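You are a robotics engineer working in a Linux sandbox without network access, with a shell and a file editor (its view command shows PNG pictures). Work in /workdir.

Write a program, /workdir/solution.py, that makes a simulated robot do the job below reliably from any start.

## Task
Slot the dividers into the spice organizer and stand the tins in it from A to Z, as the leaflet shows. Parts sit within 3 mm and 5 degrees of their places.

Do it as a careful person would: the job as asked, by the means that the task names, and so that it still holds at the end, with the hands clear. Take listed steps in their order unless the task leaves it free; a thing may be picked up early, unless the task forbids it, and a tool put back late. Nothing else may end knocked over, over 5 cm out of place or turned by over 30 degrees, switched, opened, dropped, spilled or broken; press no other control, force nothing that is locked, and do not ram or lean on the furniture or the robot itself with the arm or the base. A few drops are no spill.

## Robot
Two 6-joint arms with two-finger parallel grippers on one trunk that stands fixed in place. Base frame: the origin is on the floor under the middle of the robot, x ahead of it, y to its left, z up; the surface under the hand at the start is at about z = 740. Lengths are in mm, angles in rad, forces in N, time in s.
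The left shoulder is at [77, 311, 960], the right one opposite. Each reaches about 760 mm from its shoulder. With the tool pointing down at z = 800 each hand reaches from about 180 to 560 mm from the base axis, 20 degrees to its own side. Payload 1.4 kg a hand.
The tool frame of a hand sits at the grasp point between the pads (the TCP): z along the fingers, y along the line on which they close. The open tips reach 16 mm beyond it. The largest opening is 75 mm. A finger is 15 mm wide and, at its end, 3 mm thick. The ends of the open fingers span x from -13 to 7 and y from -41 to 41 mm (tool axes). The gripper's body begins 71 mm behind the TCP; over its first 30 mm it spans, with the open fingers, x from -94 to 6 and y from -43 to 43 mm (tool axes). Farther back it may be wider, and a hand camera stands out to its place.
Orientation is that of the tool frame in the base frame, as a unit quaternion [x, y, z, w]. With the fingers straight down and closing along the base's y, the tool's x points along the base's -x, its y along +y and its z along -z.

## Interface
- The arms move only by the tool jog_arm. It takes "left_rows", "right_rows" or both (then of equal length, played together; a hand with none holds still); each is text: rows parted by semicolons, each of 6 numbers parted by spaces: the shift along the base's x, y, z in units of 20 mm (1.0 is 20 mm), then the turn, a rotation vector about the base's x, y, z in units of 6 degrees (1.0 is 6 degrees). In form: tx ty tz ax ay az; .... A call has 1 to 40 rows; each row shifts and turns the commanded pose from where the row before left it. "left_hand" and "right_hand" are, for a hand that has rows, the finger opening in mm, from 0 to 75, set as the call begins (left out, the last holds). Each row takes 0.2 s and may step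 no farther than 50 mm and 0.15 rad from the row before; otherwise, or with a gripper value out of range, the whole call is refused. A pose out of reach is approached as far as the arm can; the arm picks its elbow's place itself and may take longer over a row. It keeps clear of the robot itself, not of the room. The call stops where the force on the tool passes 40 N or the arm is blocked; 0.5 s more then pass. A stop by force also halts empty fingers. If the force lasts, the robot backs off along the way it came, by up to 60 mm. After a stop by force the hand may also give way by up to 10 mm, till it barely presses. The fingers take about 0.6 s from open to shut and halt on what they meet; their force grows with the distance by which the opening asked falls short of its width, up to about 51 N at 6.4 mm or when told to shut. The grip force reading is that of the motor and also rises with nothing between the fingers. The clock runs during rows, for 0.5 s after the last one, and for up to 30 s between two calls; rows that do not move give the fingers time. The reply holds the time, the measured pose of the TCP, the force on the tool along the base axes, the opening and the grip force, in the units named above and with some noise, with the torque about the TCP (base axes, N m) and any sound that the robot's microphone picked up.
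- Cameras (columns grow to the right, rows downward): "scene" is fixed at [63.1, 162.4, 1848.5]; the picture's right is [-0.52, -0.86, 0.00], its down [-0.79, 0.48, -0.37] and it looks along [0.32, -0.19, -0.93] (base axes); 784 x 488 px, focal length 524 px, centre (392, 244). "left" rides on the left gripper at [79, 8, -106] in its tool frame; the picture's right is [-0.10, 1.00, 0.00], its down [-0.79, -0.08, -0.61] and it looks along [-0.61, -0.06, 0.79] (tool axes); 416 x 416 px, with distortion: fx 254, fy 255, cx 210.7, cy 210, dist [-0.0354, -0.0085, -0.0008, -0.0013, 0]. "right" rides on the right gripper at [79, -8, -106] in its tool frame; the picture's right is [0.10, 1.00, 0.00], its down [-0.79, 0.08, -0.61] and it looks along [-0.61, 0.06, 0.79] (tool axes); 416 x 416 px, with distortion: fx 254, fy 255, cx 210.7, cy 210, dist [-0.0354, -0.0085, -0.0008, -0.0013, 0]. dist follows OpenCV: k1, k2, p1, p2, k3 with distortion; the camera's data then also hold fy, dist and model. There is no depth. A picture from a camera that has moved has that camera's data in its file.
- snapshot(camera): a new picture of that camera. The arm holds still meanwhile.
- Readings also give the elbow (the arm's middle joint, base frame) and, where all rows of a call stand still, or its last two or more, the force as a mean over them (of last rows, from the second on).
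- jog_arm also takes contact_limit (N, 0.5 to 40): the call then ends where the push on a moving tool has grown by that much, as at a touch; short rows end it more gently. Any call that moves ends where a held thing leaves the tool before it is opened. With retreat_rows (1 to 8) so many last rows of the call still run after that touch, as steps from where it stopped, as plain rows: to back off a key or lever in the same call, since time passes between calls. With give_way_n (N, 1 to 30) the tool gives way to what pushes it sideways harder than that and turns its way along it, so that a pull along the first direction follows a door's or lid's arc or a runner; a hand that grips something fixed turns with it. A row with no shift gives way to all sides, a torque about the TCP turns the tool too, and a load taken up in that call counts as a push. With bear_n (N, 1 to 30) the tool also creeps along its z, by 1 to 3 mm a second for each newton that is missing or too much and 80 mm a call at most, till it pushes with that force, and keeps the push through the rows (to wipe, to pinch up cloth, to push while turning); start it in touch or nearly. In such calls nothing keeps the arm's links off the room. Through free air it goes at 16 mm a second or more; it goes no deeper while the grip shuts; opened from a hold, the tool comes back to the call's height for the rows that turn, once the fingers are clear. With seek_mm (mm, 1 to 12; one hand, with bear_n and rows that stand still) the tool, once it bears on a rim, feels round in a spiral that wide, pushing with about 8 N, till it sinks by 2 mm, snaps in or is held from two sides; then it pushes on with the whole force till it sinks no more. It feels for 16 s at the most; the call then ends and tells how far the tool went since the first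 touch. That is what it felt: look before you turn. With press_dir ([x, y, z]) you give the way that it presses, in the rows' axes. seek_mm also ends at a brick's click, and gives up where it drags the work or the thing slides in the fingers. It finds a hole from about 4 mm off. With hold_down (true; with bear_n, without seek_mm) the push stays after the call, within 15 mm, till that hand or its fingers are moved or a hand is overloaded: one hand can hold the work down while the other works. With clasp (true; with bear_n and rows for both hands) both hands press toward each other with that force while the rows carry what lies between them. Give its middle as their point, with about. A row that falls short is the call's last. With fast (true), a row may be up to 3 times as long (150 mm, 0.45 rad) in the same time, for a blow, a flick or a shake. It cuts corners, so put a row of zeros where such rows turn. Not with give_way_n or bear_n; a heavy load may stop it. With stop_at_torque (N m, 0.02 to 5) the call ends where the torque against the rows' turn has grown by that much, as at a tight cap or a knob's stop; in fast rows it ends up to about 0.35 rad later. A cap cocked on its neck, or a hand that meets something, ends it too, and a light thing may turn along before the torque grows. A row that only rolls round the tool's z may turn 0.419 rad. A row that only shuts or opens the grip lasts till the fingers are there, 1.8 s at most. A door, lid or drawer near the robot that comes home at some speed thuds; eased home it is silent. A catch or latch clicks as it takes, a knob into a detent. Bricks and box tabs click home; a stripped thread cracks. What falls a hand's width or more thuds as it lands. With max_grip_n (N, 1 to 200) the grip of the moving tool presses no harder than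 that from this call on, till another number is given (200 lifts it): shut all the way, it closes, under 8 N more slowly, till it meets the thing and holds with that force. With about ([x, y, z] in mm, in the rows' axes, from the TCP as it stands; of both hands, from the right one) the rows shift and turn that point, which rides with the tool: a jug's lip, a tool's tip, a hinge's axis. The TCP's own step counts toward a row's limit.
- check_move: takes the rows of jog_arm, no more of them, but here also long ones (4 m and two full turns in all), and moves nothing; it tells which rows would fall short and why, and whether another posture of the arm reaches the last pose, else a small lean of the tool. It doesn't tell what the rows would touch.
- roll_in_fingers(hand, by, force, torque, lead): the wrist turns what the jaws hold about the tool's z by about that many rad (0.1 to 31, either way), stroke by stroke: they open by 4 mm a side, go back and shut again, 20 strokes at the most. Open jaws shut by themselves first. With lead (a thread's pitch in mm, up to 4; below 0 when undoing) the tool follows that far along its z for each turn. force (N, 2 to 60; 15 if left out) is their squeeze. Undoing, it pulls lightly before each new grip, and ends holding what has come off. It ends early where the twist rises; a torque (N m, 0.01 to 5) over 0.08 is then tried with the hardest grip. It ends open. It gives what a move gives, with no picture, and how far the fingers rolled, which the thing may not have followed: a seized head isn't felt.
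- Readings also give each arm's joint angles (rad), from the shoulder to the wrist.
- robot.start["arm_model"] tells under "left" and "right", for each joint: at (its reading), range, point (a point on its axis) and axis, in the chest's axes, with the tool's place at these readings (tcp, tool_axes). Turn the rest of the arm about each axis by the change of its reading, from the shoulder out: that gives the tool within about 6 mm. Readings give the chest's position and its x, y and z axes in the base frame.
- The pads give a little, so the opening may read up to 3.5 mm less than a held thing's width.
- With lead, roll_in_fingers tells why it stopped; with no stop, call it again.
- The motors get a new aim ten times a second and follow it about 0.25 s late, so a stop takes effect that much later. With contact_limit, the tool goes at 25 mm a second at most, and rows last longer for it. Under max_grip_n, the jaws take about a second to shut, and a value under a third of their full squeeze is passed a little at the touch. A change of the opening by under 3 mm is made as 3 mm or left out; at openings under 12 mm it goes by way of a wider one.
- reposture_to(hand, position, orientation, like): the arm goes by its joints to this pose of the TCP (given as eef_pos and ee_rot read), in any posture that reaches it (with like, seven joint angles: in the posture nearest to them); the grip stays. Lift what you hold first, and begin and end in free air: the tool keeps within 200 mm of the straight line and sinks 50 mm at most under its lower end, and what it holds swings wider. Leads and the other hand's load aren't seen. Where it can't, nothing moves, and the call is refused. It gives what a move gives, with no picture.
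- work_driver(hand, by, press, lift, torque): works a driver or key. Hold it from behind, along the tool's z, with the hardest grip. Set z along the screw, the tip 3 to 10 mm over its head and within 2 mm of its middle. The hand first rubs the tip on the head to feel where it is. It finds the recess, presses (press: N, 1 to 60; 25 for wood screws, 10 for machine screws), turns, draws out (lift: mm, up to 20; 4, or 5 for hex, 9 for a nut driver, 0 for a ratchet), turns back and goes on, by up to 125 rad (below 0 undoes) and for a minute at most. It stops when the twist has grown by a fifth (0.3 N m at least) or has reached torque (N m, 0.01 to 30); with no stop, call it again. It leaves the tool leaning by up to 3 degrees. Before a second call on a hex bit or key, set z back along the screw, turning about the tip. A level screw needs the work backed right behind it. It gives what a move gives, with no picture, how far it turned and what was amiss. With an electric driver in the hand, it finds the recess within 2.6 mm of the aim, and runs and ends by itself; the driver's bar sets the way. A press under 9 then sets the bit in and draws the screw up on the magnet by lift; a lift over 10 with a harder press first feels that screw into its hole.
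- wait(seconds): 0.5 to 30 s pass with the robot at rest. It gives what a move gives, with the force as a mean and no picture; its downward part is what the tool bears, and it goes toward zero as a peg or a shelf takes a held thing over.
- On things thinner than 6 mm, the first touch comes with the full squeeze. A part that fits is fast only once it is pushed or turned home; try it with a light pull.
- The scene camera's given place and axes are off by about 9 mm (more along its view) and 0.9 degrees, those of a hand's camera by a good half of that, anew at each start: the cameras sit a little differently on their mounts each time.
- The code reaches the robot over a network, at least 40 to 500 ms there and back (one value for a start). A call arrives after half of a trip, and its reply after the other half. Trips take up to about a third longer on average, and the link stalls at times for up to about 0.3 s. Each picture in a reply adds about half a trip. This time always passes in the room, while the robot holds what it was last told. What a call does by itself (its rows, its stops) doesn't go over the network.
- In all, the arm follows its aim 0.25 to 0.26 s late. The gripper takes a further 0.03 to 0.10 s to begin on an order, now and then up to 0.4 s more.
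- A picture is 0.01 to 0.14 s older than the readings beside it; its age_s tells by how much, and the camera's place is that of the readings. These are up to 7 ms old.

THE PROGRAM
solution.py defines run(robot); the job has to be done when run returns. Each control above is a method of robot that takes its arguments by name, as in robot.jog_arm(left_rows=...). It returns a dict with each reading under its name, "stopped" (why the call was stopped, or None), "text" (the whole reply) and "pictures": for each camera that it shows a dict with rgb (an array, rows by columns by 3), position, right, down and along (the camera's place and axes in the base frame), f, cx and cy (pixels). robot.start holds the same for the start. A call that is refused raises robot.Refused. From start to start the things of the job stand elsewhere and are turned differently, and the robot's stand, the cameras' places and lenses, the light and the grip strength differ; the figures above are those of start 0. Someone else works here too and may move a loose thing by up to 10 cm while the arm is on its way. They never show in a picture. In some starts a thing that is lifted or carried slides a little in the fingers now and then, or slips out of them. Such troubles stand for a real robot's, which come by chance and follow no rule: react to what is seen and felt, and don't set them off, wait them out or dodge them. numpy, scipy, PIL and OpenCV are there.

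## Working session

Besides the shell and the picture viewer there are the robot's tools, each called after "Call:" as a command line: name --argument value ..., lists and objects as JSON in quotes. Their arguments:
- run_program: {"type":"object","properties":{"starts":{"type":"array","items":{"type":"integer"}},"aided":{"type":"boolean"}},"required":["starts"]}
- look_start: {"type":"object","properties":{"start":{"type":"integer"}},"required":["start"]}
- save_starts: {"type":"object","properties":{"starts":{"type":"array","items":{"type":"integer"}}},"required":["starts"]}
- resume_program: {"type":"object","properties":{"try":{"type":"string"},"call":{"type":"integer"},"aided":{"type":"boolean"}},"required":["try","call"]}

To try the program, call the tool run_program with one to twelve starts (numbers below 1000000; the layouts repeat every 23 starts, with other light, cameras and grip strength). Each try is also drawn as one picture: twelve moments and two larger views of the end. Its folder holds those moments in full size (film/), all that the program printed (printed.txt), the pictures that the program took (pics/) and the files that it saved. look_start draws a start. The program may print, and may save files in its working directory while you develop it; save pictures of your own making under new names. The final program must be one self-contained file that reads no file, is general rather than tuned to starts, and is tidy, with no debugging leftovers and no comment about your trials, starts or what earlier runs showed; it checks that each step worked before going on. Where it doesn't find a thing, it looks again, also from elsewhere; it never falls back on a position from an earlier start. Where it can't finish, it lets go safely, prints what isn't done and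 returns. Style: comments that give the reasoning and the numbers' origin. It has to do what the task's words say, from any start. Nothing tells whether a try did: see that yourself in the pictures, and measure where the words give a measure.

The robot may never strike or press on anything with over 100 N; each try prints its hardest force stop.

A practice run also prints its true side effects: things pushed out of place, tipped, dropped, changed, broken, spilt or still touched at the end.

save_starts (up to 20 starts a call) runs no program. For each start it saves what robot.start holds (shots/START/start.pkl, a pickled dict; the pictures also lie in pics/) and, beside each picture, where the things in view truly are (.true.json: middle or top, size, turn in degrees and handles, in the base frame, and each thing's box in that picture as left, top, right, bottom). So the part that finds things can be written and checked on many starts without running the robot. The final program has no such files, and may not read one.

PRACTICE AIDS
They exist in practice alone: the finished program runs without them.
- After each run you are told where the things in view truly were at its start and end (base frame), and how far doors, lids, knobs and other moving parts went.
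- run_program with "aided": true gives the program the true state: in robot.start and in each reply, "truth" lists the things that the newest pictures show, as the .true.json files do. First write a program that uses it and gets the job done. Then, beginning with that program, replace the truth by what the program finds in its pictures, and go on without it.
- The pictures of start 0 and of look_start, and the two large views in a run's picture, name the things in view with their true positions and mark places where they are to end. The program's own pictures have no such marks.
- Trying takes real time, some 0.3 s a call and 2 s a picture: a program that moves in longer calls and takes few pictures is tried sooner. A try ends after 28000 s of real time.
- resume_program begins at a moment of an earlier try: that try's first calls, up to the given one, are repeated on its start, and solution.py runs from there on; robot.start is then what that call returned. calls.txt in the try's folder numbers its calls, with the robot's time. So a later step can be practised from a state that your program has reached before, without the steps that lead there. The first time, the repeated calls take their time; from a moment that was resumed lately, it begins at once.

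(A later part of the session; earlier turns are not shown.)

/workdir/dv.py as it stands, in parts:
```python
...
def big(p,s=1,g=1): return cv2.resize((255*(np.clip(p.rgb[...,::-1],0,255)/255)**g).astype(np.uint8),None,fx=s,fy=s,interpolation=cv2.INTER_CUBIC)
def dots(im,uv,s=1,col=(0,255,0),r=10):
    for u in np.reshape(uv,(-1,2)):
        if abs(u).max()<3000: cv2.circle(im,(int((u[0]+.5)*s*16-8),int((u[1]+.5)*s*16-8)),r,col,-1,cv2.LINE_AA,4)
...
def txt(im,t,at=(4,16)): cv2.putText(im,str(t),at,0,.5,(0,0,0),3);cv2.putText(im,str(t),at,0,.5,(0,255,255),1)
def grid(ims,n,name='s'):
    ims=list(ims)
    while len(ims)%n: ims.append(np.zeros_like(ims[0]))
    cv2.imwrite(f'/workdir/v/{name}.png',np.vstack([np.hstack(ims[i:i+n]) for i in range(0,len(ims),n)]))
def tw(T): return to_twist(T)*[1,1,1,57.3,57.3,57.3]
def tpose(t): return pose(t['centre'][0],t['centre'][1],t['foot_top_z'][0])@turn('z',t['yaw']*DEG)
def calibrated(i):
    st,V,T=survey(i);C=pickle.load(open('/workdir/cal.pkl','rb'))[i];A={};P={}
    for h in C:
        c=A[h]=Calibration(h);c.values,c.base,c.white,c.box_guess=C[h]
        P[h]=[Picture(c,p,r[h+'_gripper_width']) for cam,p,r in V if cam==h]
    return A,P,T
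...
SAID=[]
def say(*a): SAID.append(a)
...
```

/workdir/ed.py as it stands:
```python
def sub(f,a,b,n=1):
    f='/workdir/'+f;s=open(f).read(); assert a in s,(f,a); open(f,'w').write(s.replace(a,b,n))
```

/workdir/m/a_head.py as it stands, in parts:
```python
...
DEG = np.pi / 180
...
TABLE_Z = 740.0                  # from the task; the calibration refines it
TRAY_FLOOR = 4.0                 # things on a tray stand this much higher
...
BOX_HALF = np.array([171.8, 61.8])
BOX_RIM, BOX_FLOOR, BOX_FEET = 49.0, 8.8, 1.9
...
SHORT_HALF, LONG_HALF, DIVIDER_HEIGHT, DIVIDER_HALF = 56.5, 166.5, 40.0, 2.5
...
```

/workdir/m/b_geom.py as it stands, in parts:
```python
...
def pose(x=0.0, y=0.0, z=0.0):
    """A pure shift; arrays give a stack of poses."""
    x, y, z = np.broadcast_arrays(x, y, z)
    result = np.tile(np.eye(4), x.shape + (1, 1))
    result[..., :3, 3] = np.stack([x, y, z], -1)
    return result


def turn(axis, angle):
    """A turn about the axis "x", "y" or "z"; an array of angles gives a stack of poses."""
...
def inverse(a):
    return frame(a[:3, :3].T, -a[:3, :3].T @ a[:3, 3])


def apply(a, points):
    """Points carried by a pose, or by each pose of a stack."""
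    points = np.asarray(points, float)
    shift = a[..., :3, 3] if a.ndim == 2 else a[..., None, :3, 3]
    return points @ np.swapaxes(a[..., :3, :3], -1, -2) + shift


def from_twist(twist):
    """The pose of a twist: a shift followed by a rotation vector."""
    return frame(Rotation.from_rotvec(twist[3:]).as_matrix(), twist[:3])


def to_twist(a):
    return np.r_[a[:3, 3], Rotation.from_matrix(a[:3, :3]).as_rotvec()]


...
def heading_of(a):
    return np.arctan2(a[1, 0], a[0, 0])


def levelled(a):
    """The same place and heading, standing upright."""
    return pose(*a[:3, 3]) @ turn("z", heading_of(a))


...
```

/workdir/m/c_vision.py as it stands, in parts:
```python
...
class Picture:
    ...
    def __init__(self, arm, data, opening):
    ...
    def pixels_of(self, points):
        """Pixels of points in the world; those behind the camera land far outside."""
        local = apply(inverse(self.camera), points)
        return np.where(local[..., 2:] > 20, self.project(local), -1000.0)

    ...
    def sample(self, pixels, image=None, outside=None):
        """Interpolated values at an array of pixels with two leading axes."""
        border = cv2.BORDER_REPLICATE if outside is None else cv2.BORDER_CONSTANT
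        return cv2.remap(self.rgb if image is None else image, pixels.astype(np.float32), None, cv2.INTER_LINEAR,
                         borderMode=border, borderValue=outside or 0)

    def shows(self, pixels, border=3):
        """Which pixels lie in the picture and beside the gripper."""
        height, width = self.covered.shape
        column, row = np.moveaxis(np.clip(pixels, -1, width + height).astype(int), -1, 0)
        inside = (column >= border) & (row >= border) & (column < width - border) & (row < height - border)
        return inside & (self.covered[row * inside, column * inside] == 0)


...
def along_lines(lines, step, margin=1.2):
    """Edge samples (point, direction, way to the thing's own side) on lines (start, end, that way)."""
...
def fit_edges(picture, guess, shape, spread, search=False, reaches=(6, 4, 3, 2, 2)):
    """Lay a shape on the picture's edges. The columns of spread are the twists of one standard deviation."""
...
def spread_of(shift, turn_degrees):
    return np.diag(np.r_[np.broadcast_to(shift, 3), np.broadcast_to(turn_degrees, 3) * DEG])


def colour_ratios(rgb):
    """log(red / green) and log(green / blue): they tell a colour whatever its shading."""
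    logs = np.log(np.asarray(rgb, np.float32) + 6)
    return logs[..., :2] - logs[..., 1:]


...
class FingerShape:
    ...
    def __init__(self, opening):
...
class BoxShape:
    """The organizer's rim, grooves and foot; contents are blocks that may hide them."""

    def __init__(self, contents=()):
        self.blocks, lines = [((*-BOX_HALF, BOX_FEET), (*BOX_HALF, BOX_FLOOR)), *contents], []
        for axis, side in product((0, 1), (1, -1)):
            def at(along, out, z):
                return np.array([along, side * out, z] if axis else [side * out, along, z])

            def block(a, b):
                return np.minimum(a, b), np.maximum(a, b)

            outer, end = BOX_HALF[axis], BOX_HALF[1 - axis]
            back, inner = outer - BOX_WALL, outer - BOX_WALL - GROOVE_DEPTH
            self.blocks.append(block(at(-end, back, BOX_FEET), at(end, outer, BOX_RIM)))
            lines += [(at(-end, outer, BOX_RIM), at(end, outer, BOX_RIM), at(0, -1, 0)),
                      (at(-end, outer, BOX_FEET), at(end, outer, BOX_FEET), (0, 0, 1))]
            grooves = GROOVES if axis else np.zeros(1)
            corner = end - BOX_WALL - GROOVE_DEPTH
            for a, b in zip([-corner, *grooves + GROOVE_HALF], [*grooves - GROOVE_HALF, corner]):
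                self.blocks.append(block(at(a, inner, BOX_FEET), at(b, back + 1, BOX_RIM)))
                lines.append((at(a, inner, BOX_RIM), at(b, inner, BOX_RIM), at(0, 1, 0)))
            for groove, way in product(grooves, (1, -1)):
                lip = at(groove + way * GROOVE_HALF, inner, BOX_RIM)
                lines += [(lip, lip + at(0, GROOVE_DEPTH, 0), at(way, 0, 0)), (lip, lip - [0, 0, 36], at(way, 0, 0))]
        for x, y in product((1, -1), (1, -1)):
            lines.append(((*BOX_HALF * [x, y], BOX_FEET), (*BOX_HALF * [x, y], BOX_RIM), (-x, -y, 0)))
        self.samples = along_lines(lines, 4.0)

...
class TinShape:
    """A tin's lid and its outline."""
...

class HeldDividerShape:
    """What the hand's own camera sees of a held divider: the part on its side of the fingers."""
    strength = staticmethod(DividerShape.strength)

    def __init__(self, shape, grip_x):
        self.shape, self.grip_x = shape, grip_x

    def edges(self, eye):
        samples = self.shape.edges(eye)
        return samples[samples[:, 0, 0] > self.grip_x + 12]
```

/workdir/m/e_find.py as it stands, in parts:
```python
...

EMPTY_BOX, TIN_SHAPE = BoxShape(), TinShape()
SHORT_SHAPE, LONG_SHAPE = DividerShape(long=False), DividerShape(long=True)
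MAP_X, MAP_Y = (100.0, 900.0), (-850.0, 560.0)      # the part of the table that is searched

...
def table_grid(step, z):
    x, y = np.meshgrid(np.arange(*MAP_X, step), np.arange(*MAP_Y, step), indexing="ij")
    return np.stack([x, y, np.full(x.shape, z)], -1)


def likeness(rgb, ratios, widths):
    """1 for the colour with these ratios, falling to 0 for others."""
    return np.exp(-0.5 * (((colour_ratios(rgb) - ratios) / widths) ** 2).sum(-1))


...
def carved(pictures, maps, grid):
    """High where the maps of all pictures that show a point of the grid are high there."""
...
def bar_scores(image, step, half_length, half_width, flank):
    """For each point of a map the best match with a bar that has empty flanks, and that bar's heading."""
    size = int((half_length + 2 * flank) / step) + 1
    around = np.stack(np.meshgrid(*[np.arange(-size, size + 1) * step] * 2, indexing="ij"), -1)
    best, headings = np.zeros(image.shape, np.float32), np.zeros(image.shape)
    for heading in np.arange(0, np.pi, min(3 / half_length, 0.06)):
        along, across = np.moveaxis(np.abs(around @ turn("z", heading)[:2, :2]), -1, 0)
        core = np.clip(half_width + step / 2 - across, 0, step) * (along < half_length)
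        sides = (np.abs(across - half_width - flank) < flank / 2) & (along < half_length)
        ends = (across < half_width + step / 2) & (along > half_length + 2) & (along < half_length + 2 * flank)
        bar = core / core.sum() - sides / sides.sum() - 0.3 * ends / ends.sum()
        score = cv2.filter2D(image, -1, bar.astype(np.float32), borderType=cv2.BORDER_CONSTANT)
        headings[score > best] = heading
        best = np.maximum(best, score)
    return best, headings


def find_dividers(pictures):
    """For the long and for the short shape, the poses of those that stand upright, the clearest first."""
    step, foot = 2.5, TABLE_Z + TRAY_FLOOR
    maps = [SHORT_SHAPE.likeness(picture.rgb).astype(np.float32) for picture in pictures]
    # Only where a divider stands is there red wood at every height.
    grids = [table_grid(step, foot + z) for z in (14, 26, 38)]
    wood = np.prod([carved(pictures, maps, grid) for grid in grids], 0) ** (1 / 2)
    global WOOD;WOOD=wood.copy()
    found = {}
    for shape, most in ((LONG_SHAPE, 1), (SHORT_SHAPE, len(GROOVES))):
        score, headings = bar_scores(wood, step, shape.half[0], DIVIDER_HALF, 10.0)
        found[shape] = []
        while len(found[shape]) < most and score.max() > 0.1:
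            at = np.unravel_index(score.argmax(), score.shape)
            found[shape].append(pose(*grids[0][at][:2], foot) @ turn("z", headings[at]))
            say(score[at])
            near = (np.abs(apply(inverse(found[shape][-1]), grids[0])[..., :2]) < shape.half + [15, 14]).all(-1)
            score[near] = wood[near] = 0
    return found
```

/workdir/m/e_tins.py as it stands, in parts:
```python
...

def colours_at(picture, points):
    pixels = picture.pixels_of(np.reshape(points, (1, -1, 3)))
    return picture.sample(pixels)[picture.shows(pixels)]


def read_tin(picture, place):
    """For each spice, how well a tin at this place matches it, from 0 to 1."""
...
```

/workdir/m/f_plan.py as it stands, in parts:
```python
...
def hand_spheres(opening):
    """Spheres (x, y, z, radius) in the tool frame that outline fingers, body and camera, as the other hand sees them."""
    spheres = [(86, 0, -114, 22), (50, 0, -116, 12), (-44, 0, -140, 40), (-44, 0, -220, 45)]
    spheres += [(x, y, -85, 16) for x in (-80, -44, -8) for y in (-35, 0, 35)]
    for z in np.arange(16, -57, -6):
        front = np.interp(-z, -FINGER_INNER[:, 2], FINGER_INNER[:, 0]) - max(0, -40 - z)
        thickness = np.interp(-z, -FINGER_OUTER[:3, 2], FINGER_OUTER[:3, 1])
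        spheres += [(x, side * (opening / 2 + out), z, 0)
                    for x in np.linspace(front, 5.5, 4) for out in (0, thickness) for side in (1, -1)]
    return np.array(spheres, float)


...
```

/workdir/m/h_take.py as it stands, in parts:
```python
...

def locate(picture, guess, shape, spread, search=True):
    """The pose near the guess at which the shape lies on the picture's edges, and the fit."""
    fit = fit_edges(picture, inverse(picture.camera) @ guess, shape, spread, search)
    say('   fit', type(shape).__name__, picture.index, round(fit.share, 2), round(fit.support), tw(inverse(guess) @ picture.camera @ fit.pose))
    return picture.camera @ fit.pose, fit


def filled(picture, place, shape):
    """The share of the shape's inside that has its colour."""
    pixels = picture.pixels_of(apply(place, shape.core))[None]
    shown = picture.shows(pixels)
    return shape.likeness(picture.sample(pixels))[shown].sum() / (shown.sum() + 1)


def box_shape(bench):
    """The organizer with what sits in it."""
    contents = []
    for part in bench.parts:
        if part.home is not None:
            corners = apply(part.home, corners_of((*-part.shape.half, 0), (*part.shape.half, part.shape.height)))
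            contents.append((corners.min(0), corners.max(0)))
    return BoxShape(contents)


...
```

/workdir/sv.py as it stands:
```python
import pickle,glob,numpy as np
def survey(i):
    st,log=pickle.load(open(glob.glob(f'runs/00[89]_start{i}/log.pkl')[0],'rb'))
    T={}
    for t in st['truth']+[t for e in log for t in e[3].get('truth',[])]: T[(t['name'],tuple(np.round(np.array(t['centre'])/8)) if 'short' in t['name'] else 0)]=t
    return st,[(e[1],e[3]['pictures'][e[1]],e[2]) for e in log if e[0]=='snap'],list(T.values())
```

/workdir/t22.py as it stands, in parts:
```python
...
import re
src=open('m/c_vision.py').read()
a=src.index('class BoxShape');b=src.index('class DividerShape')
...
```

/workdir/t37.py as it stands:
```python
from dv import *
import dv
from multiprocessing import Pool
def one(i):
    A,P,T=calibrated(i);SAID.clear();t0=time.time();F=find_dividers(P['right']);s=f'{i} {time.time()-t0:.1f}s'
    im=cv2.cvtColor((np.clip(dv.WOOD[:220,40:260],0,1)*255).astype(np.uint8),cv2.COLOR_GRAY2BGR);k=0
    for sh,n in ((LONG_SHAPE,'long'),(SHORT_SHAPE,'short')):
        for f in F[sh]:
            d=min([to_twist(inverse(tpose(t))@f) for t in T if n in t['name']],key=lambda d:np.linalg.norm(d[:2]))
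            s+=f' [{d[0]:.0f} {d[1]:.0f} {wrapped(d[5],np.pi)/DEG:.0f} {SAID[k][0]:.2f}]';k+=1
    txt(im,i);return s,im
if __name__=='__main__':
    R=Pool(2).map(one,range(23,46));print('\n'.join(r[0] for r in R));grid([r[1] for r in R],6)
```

View /workdir/v/s.png

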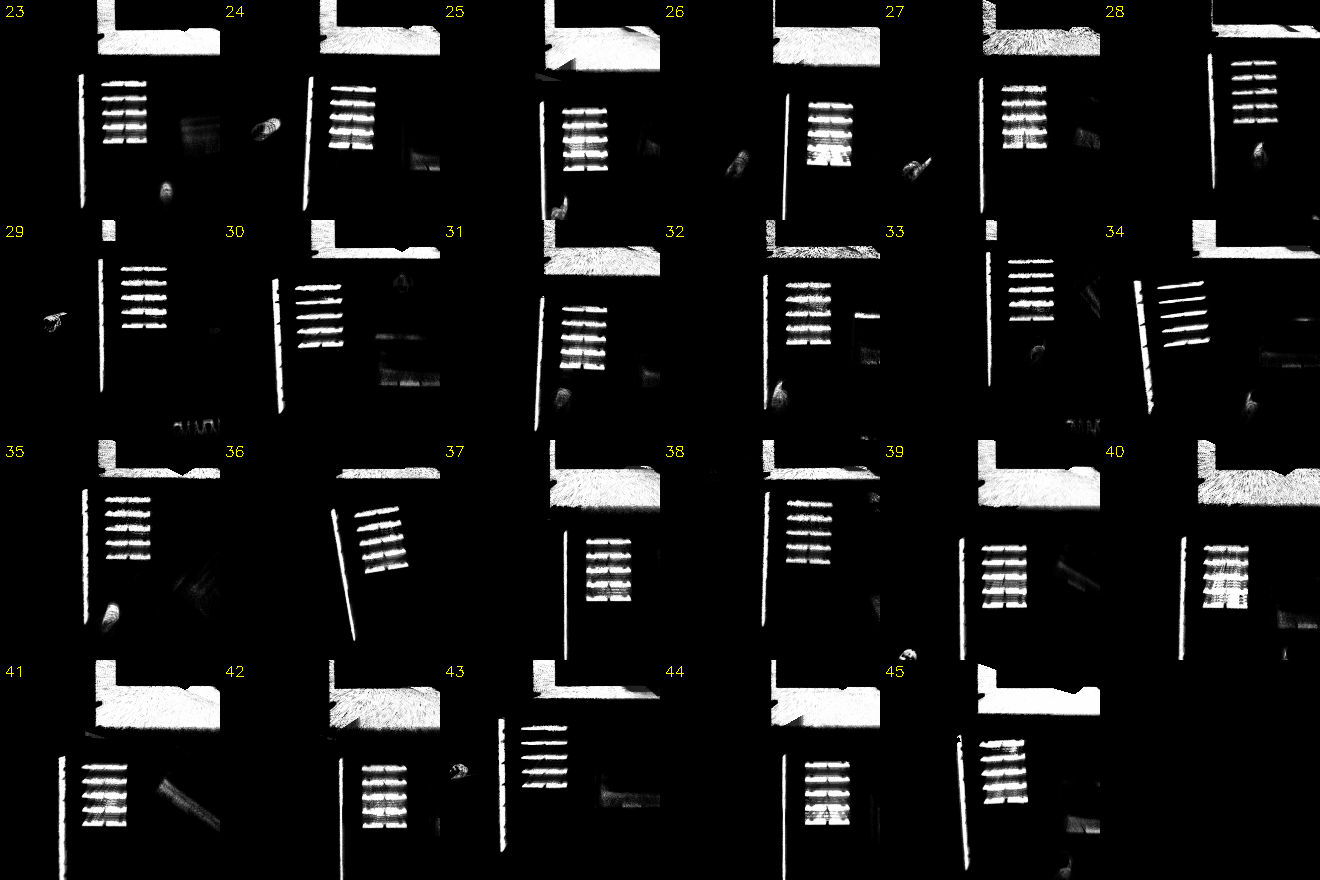

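```bash
cd /workdir && python3 - <<'E'
from ed import sub
sub('m/e_find.py','''        sides = (np.abs(across - half_width - flank) < flank / 2) & (along < half_length)
        ends = (across < half_width + step / 2) & (along > half_length + 2) & (along < half_length + 2 * flank)
        bar = core / core.sum() - sides / sides.sum() - 0.3 * ends / ends.sum()
        score = cv2.filter2D(image, -1, bar.astype(np.float32), borderType=cv2.BORDER_CONSTANT)
''','''        ends = (across < half_width + step / 2) & (along > half_length + 2) & (along < half_length + 2 * flank)
        sides = (np.abs(across - half_width - flank) < flank / 2) & (along < half_length)
        left = around @ turn("z", heading)[:2, 1] > 0
        bars = [core / core.sum() - 2 * sides * half / sides.sum() - 0.3 * ends / ends.sum() for half in (left, ~left)]
        score = np.minimum(*[cv2.filter2D(image, -1, np.float32(bar), borderType=cv2.BORDER_CONSTANT) for bar in bars])
''')
sub('m/e_find.py','min(3 / half_length, 0.06)','min(5 / half_length, 0.06)')
E
cat > m/e_misc.py <<'E'


# The leaflet is an A3 sheet that leans back. Its frame lies at the middle of its lower edge, x into the stand.
LEAFLET_HALF, LEAFLET_HEIGHT, LEAFLET_LEAN = 210.0, 297.0, 30 * DEG


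def find_leaflet(pictures):
    """The pose at which the sheet covers most print and leaves least outside, by narrowing random draws."""
    prints = []
    for picture in pictures:
        grey = np.log(picture.rgb.mean(2) + 15)
        detail = np.minimum(np.abs(grey - cv2.GaussianBlur(grey, (0, 0), 1.5)) / 0.03, 1)
        prints.append(cv2.GaussianBlur(detail, (0, 0), 2.5) - 0.25)
    across = np.linspace(-LEAFLET_HALF + 12, LEAFLET_HALF - 12, 12)
    sheet = [(0, y, z) for y in across for z in np.linspace(18, LEAFLET_HEIGHT - 45, 7)]
    beside = [(0, side * (LEAFLET_HALF + 14), z) for side in (1, -1) for z in np.linspace(18, LEAFLET_HEIGHT - 45, 7)]
    points = np.vstack([apply(turn("y", LEAFLET_LEAN), sheet + beside), [(-14, y, 0) for y in across]])
    signs = np.where(np.arange(len(points)) < len(sheet), 1, -1)
    random = np.random.default_rng(0)
    draws = random.uniform((450, -500, -0.7), (1000, 400, 0.7), (2000, 3))
    for _ in range(6):
        spots = apply(pose(*draws.T[:2], TABLE_Z) @ turn("z", draws[:, 2]), points)
        score = 0
        for picture, printed in zip(pictures, prints):
            pixels = picture.pixels_of(spots)
            score += (picture.sample(pixels, printed) * picture.shows(pixels)) @ signs
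        best = draws[np.argsort(-score)[:25]]
        draws = np.vstack([best, best[random.integers(0, 25, 400)] + random.normal(size=(400, 3)) * best.std(0) / 2])
    say(score.max())
    return pose(*best[0, :2], TABLE_Z) @ turn("z", best[0, 2])
E
cat > t38.py <<'E'
from dv import *
from multiprocessing import Pool
def one(i):
    A,P,T=calibrated(i);P=P['left']+P['right'];t0=time.time();F=find_leaflet(P);s=np.linspace(0,1,25)
    pts=apply(F@turn('y',LEAFLET_LEAN),[(0,u*210,v*297) for k in s for u,v in ((2*k-1,0),(2*k-1,1),(-1,k),(1,k))])
    p=max(P,key=lambda p:p.shows(p.pixels_of(pts)).sum());im=big(p);dots(im,p.pixels_of(pts),r=24);txt(im,i)
    B=tpose(T[0]);W=[]
    for side in (-1,1):
        x,z=np.meshgrid(np.arange(-104,104),np.arange(50,0,-1.));G=apply(B,np.stack([x,np.full(x.shape,side*61.8),z],-1))
        q=max(P,key=lambda p:p.shows(p.pixels_of(G)).mean()*side*(e:=apply(inverse(B),p.camera[:3,3])-[0,side*61.8,25])[1]/np.linalg.norm(e)**3)
        W.append(q.sample(q.pixels_of(G))[...,::-1].clip(0,255).astype(np.uint8))
    return f'{i} {time.time()-t0:.1f}s {F[:2,3]} {heading_of(F)/DEG:.0f} {SAID[-1][0]:.0f}',np.vstack([cv2.resize(im,(208,208),interpolation=cv2.INTER_AREA)]+W)
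if __name__=='__main__':
    R=Pool(2).map(one,range(23,46));print(' | '.join(r[0] for r in R));grid([r[1] for r in R],8)
E
python3 t38.py; python3 t37.py | cut -c1-140; python3 t38.py >/dev/null
```

```text
23 0.5s [ 659.76 -219.44] 10 128 | 24 0.5s [ 689.94 -113.54] -13 169 | 25 0.5s [710.67 -51.99] -20 162 | 26 0.5s [732.08 -46.35] 7 176 | 27 0.5s [673.64 -64.11] 6 155 | 28 0.5s [651.07 -46.47] -14 171 | 29 0.5s [ 557.07 -128.63] 6 148 | 30 0.5s [ 647.44 -209.77] -6 168 | 31 0.5s [650.81 -93.41] 1 173 | 32 0.5s [636.59 -59.35] -9 167 | 33 0.5s [562.49 -97.97] 2 159 | 34 0.5s [ 651.59 -204.63] 10 157 | 35 0.5s [ 630.66 -110.  ] -2 163 | 36 0.5s [633.46 -22.37] -11 140 | 37 0.5s [722.96 -25.27] 1 166 | 38 0.5s [624.95 -26.42] -6 151 | 39 0.5s [ 701.71 -157.15] -3 171 | 40 0.5s [ 724.6 -110.5] -7 162 | 41 0.5s [ 719.41 -169.67] 1 143 | 42 0.5s [738.14 -62.38] 0 163 | 43 0.5s [ 623.76 -193.03] 4 142 | 44 0.5s [ 727.03 -113.79] 4 176 | 45 0.5s [ 672.89 -114.21] -7 150
23 2.8s [4 0 0 0.92] [0 0 -1 0.86] [0 2 -1 0.83] [2 4 3 0.73] [0 2 -1 0.66] [0 -1 3 0.64]
24 2.7s [-1 0 0 0.94] [-0 -2 -1 0.90] [0 -2 -1 0.83] [2 -3 2 0.72] [-0 -2 -1 0.61] [-2 -6 -1 0.58]
25 2.6s [1 1 2 0.89] [1 2 -1 0.80] [-0 0 3 0.72] [1 0 3 0.71] [-2 2 3 0.55] [-0 -2 3 0.53]
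26 2.7s [-3 -1 1 0.83] [0 -2 1 0.78] [-1 -6 1 0.63] [1 -4 1 0.53] [148 -227 -88 0.34] [-317 -86 -2 0.26]
27 2.7s [0 0 0 0.93] [2 2 3 0.77] [0 2 -1 0.75] [0 0 3 0.64] [0 2 -1 0.55] [-262 6 -7 0.45]
28 2.6s [-5 -4 -0 0.90] [3 -3 1 0.84] [4 -4 1 0.84] [3 -2 1 0.80] [4 -3 1 0.79] [2 -4 1 0.77]
29 2.6s [0 0 0 0.94] [0 0 -1 0.90] [2 2 -1 0.88] [0 -2 -1 0.86] [0 2 -1 0.84] [0 -0 -1 0.83]
30 2.6s [0 -1 1 0.83] [1 0 1 0.96] [1 1 1 0.94] [2 2 1 0.88] [-1 0 1 0.84] [1 -1 1 0.82]
31 2.6s [-2 1 0 0.94] [1 -0 2 0.88] [-0 -0 -1 0.79] [2 -1 -1 0.78] [-2 -1 -1 0.68] [-2 -5 -1 0.62]
32 2.6s [-1 0 0 0.93] [0 -0 -1 0.82] [0 -1 -1 0.76] [0 -2 -1 0.75] [0 -2 -1 0.72] [0 -4 -1 0.70]
33 2.6s [-0 4 -1 0.89] [-3 -2 -2 0.93] [-2 -3 2 0.92] [-0 -1 -2 0.88] [-1 -4 2 0.80] [-1 -3 2 0.77]
34 2.6s [3 2 1 0.80] [0 -0 0 0.96] [-0 0 0 0.93] [-0 -0 0 0.93] [2 1 0 0.92] [-0 -1 0 0.89]
35 2.6s [-1 0 0 0.95] [0 -2 -1 0.89] [0 0 -1 0.84] [2 -2 -1 0.83] [2 -1 3 0.78] [0 -3 -1 0.72]
36 2.5s [-0 -1 -0 0.89] [3 2 1 0.92] [4 1 1 0.86] [4 0 1 0.83] [0 1 1 0.75] [1 -3 1 0.69]
37 2.5s [1 0 0 0.90] [1 -0 -1 0.80] [1 1 -1 0.71] [1 0 -1 0.67] [1 -1 3 0.59] [141 -213 -90 0.58]
38 2.6s [1 1 2 0.90] [4 3 2 0.86] [2 2 2 0.82] [3 4 2 0.80] [1 3 2 0.78] [3 -1 -1 0.69]
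39 2.6s [0 3 0 0.94] [0 0 -1 0.86] [0 -1 -1 0.75] [0 -4 -1 0.63] [0 0 -1 0.61] [0 -3 3 0.61]
40 2.5s [-0 1 1 0.94] [1 2 1 0.73] [0 -2 1 0.58] [2 -0 1 0.42] [0 1 1 0.31] [-354 153 -54 0.26]
41 2.6s [-7 3 0 0.90] [0 -2 -1 0.89] [0 -4 -1 0.76] [0 -6 -1 0.64] [0 -7 -1 0.64] [0 -4 -1 0.62]
42 2.6s [0 0 0 0.83] [0 0 -1 0.74] [0 -1 -1 0.71] [0 -2 -1 0.63] [0 0 -1 0.60] [130 -225 89 0.54]
43 2.5s [0 0 0 0.90] [0 0 -1 0.92] [0 0 -1 0.91] [0 2 -1 0.88] [0 -0 -1 0.86] [0 -2 3 0.78]
44 2.6s [-1 -2 0 0.83] [-2 -2 -1 0.81] [-2 -2 -1 0.74] [-0 -4 -1 0.67] [134 -224 -90 0.57] [-494 -94 -7 0.53]
45 2.6s [-3 0 0 0.91] [2 -1 -0 0.78] [1 -2 -0 0.75] [1 -0 -0 0.74] [-2 -3 -0 0.61] [0 -7 -0 0.58]
```

View /workdir/v/s.png

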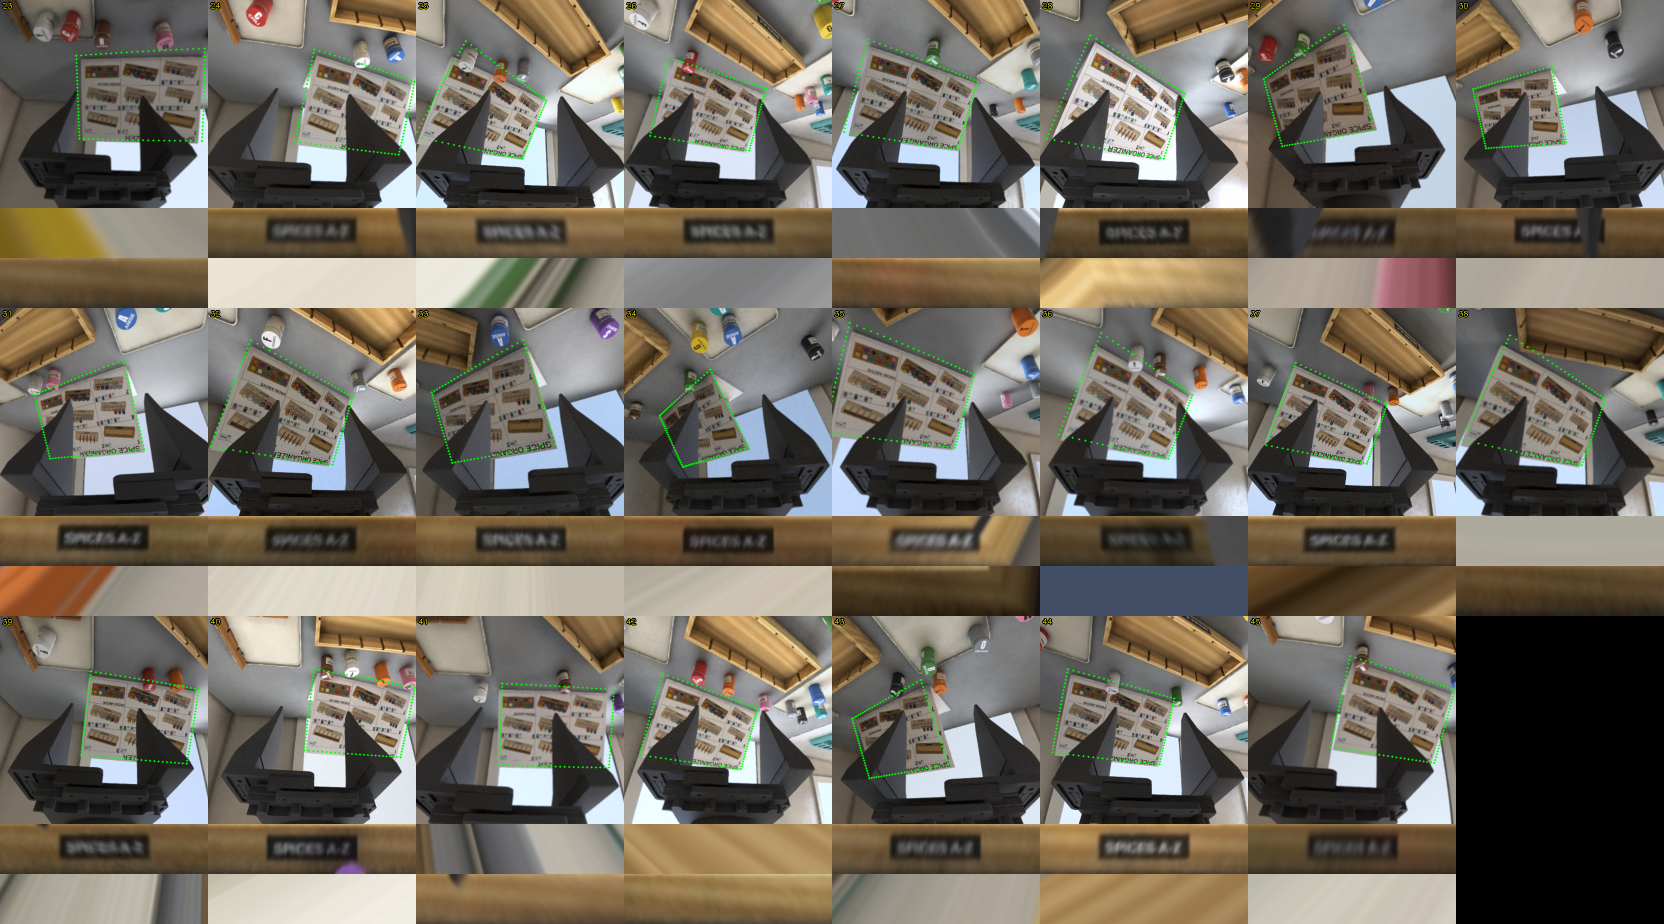

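```bash
cd /workdir && python3 - <<'E'
from ed import sub
# ---- vision: leaflet shape, divider tops in the organizer
sub('m/c_vision.py','''    def __init__(self, contents=()):
        self.blocks, lines = [((*-BOX_HALF, BOX_FEET), (*BOX_HALF, BOX_FLOOR)), *contents], []
''','''    def __init__(self, contents=()):
        self.blocks, lines = [((*-BOX_HALF, BOX_FEET), (*BOX_HALF, BOX_FLOOR)), *contents], []
        for (low, high), axis in product(contents, (0, 1)):
            if high[axis] - low[axis] < 3 * DIVIDER_HALF:        # a divider: its upper edges count too
                inward = np.eye(3)[axis]
                start, across = np.r_[low[:2], high[2]], inward * (high - low)
                lines += [(start, high - across, inward), (start + across, high, -inward)]
''')
sub('m/c_vision.py','''class HeldDividerShape:''','''class LeafletShape:
    """An A3 sheet that leans back on a stand. Its frame lies at the middle of its lower edge, x into the stand."""
    HALF, HEIGHT, LEAN = 210.0, 297.0, turn("y", 30 * DEG)
    strength = staticmethod(TinShape.strength)

    def edges(self, eye):
        left, up = np.array([0, self.HALF, 0]), self.HEIGHT * self.LEAN[:3, 2]
        return along_lines([(-left, left, up), (left, left + up, -left), (-left, up - left, left)], 8.0)


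class HeldDividerShape:''')
sub('m/e_find.py','MAP_X, MAP_Y = (100.0, 900.0)','MAP_X, MAP_Y = (165.0, 900.0)')
sub('m/e_find.py','EMPTY_BOX, TIN_SHAPE = BoxShape(), TinShape()','EMPTY_BOX, TIN_SHAPE, LEAFLET_SHAPE = BoxShape(), TinShape(), LeafletShape()')
sub('m/e_find.py','''    global WOOD;WOOD=wood.copy()\n''','')
sub('m/e_find.py','''            say(score[at])\n''','''            say('  bar', round(score[at], 2), grids[0][at], round(headings[at] / DEG))\n''')
sub('m/e_find.py','''def likeness(rgb''','''def locate(picture, guess, shape, spread, search=True):
    """The pose near the guess at which the shape lies on the picture's edges, and the fit."""
    fit = fit_edges(picture, inverse(picture.camera) @ guess, shape, spread, search)
    say('   fit', type(shape).__name__, getattr(picture, 'index', ''), round(fit.share, 2), round(fit.support), tw(inverse(guess) @ picture.camera @ fit.pose))
    return picture.camera @ fit.pose, fit


def refined(pictures, guess, shape, spread):
    """The upright pose near the guess on which the three pictures that show the shape best agree."""
    def shown(picture):
        eye = apply(inverse(guess), picture.camera[:3, 3])
        return picture.shows(picture.pixels_of(apply(guess, shape.edges(eye)[:, 0]))).sum() / np.linalg.norm(eye)

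    found = [locate(picture, guess, shape, spread)[0] for picture in sorted(pictures, key=shown)[-3:]]
    return levelled(guess @ from_twist(np.median([to_twist(inverse(guess) @ place) for place in found], 0)))


def colours_at(picture, points):
    pixels = picture.pixels_of(np.reshape(points, (1, -1, 3)))
    return picture.sample(pixels)[picture.shows(pixels)]


def likeness(rgb''')
sub('m/e_tins.py','''def colours_at(picture, points):
    pixels = picture.pixels_of(np.reshape(points, (1, -1, 3)))
    return picture.sample(pixels)[picture.shows(pixels)]


''','')
sub('m/f_plan.py','spheres = [(86, 0, -114, 22), (50','spheres = [(85, 8, -116, 14), (85, -8, -116, 14), (50')
E
cat > m/e_misc.py <<'E'


def detail_of(picture):
    """From 0 where the picture is plain to 1 on edges and print."""
    grey = cv2.GaussianBlur(np.log(picture.rgb.mean(2) + 15), (0, 0), 0.7)
    return np.clip(np.abs(grey - cv2.GaussianBlur(grey, (0, 0), 1.5)) / 0.02 - 0.3, 0, 1)


def find_leaflet(pictures):
    """The pose at which the sheet covers most print and leaves least outside, by narrowing random draws."""
    prints = [cv2.GaussianBlur(detail_of(picture), (0, 0), 2.5) - 0.2 for picture in pictures]
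    half, heights = LeafletShape.HALF, np.linspace(20, LeafletShape.HEIGHT - 45, 7)
    across = np.linspace(12 - half, half - 12, 12)
    sheet, beside = list(product([0], across, heights)), list(product([0], (half + 25, -half - 25), heights))
    points = np.vstack([apply(LeafletShape.LEAN, sheet + beside), [(-35, y, 0) for y in across]])
    signs = np.where(np.arange(len(points)) < len(sheet), 1, -1)
    random = np.random.default_rng(0)
    draws = random.uniform((450, -500, -0.7), (1000, 400, 0.7), (2000, 3))
    for _ in range(6):
        spots, score = apply(pose(*draws.T[:2], TABLE_Z) @ turn("z", draws[:, 2]), points), 0
        for picture, printed in zip(pictures, prints):
            pixels = picture.pixels_of(spots)
            score += (picture.sample(pixels, printed) * picture.shows(pixels)) @ signs
        best = draws[np.argsort(-score)[:25]]
        draws = np.vstack([best, best[random.integers(0, 25, 400)] + random.normal(size=(400, 3)) * best.std(0) / 2])
    guess = pose(*best[0, :2], TABLE_Z) @ turn("z", best[0, 2])
    return refined(pictures, guess, LEAFLET_SHAPE, spread_of((12, 12, 0.1), (0.1, 0.1, 3)))


def plate_side(pictures, box):
    """The organizer's pose, turned round if need be so that its name plate is on the -y wall.

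    The plate is black and 88 x 23 mm. Of the two long walls only one may be in view: then the plate
    is on that one, or else on the other.
    """
    vote = 0.0
    for picture, side in product(pictures, (-1, 1)):
        eye = apply(inverse(box), picture.camera[:3, 3]) - [0, side * BOX_HALF[1], BOX_RIM / 2]
        plate, wall = (colours_at(picture, apply(box, list(product(xs, [side * BOX_HALF[1]], (21, 27, 33)))))
                       for xs in (np.arange(-40, 41, 5), np.r_[-100:-54:5, 55:101:5]))
        if side * eye[1] > 0.25 * np.linalg.norm(eye) and len(plate) > 40 and len(wall) > 25:
            # Wood has much more red than blue, and the plate has none.
            warmth = [np.percentile(colour_ratios(colours).sum(1), 70) for colours in (plate, wall)]
            vote += side * np.clip(1 - 2 * warmth[0] / max(warmth[1], 0.3), -1, 1) * side * eye[1] / np.linalg.norm(eye) ** 3
    say('plate', vote * 1e5)
    return box @ turn("z", np.pi) if vote > 0 else box


def plain_table(pictures):
    """The points of a grid on which the table or a tray is bare, and how far each is from anything else."""
    step = 5.0
    # Beyond the table's edge lies a wooden floor.
    maps = [np.float32((cv2.dilate(detail_of(picture), np.ones((3, 3))) < 0.5) & (colour_ratios(picture.rgb)[..., 0] < 0.15))
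            for picture in pictures]
    grid = table_grid(step, TABLE_Z + TRAY_FLOOR / 2)
    bare = np.pad(np.uint8(carved(pictures, maps, grid) > 0.4), 1)
    return grid, step * cv2.distanceTransform(bare, cv2.DIST_L2, 5)[1:-1, 1:-1]
E
cat >> dv.py <<'E'
def tpl(): pass
E
cat > t38.py <<'E'
from dv import *
from multiprocessing import Pool
def one(i):
    A,P,T=calibrated(i);P=P['left']+P['right'];t0=time.time();F=find_leaflet(P);s=np.linspace(0,1,25)
    pts=apply(F@LeafletShape.LEAN,[(0,u*210,v*297) for k in s for u,v in ((2*k-1,0),(2*k-1,1),(-1,k),(1,k))])
    p=max(P,key=lambda p:p.shows(p.pixels_of(pts)).sum());im=big(p);dots(im,p.pixels_of(pts),r=24);txt(im,i)
    B=tpose(T[0]);plate_side(P,B);v=SAID[-1][1]
    g,d=plain_table(P);m=cv2.cvtColor(np.clip((d>0)*90+(d>30)*160,0,255).astype(np.uint8),cv2.COLOR_GRAY2BGR)[::-1,::-1]
    return f'{i} {v:.2f}',np.vstack([cv2.resize(im,(208,208),interpolation=cv2.INTER_AREA),cv2.resize(m,(208,108),interpolation=cv2.INTER_AREA)])
if __name__=='__main__':
    R=Pool(2).map(one,range(23,46));print(' | '.join(r[0] for r in R));grid([r[1] for r in R],8)
E
python3 t38.py
```

```text
multiprocessing.pool.RemoteTraceback: 
"""
Traceback (most recent call last):
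  File "/workdir/t38.py", line 4, in one
    A,P,T=calibrated(i);P=P['left']+P['right'];t0=time.time();F=find_leaflet(P);s=np.linspace(0,1,25)
                                                                ~~~~~~~~~~~~^^^
  File "/workdir/m/e_misc.py", line 27, in find_leaflet
    return refined(pictures, guess, LEAFLET_SHAPE, spread_of((12, 12, 0.1), (0.1, 0.1, 3)))
  File "/workdir/m/e_find.py", line 33, in refined
    found = [locate(picture, guess, shape, spread)[0] for picture in sorted(pictures, key=shown)[-3:]]
             ~~~~~~^^^^^^^^^^^^^^^^^^^^^^^^^^^^^^^
  File "/workdir/m/h_take.py", line 16, in locate
    say('   fit', type(shape).__name__, picture.index, round(fit.share, 2), round(fit.support), tw(inverse(guess) @ picture.camera @ fit.pose))
                                        ^^^^^^^^^^^^^
AttributeError: 'Picture' object has no attribute 'index'
"""

The above exception was the direct cause of the following exception:

Traceback (most recent call last):
  File "/workdir/t38.py", line 11, in <module>
    R=Pool(2).map(one,range(23,46));print(' | '.join(r[0] for r in R));grid([r[1] for r in R],8)
AttributeError: 'Picture' object has no attribute 'index'
```

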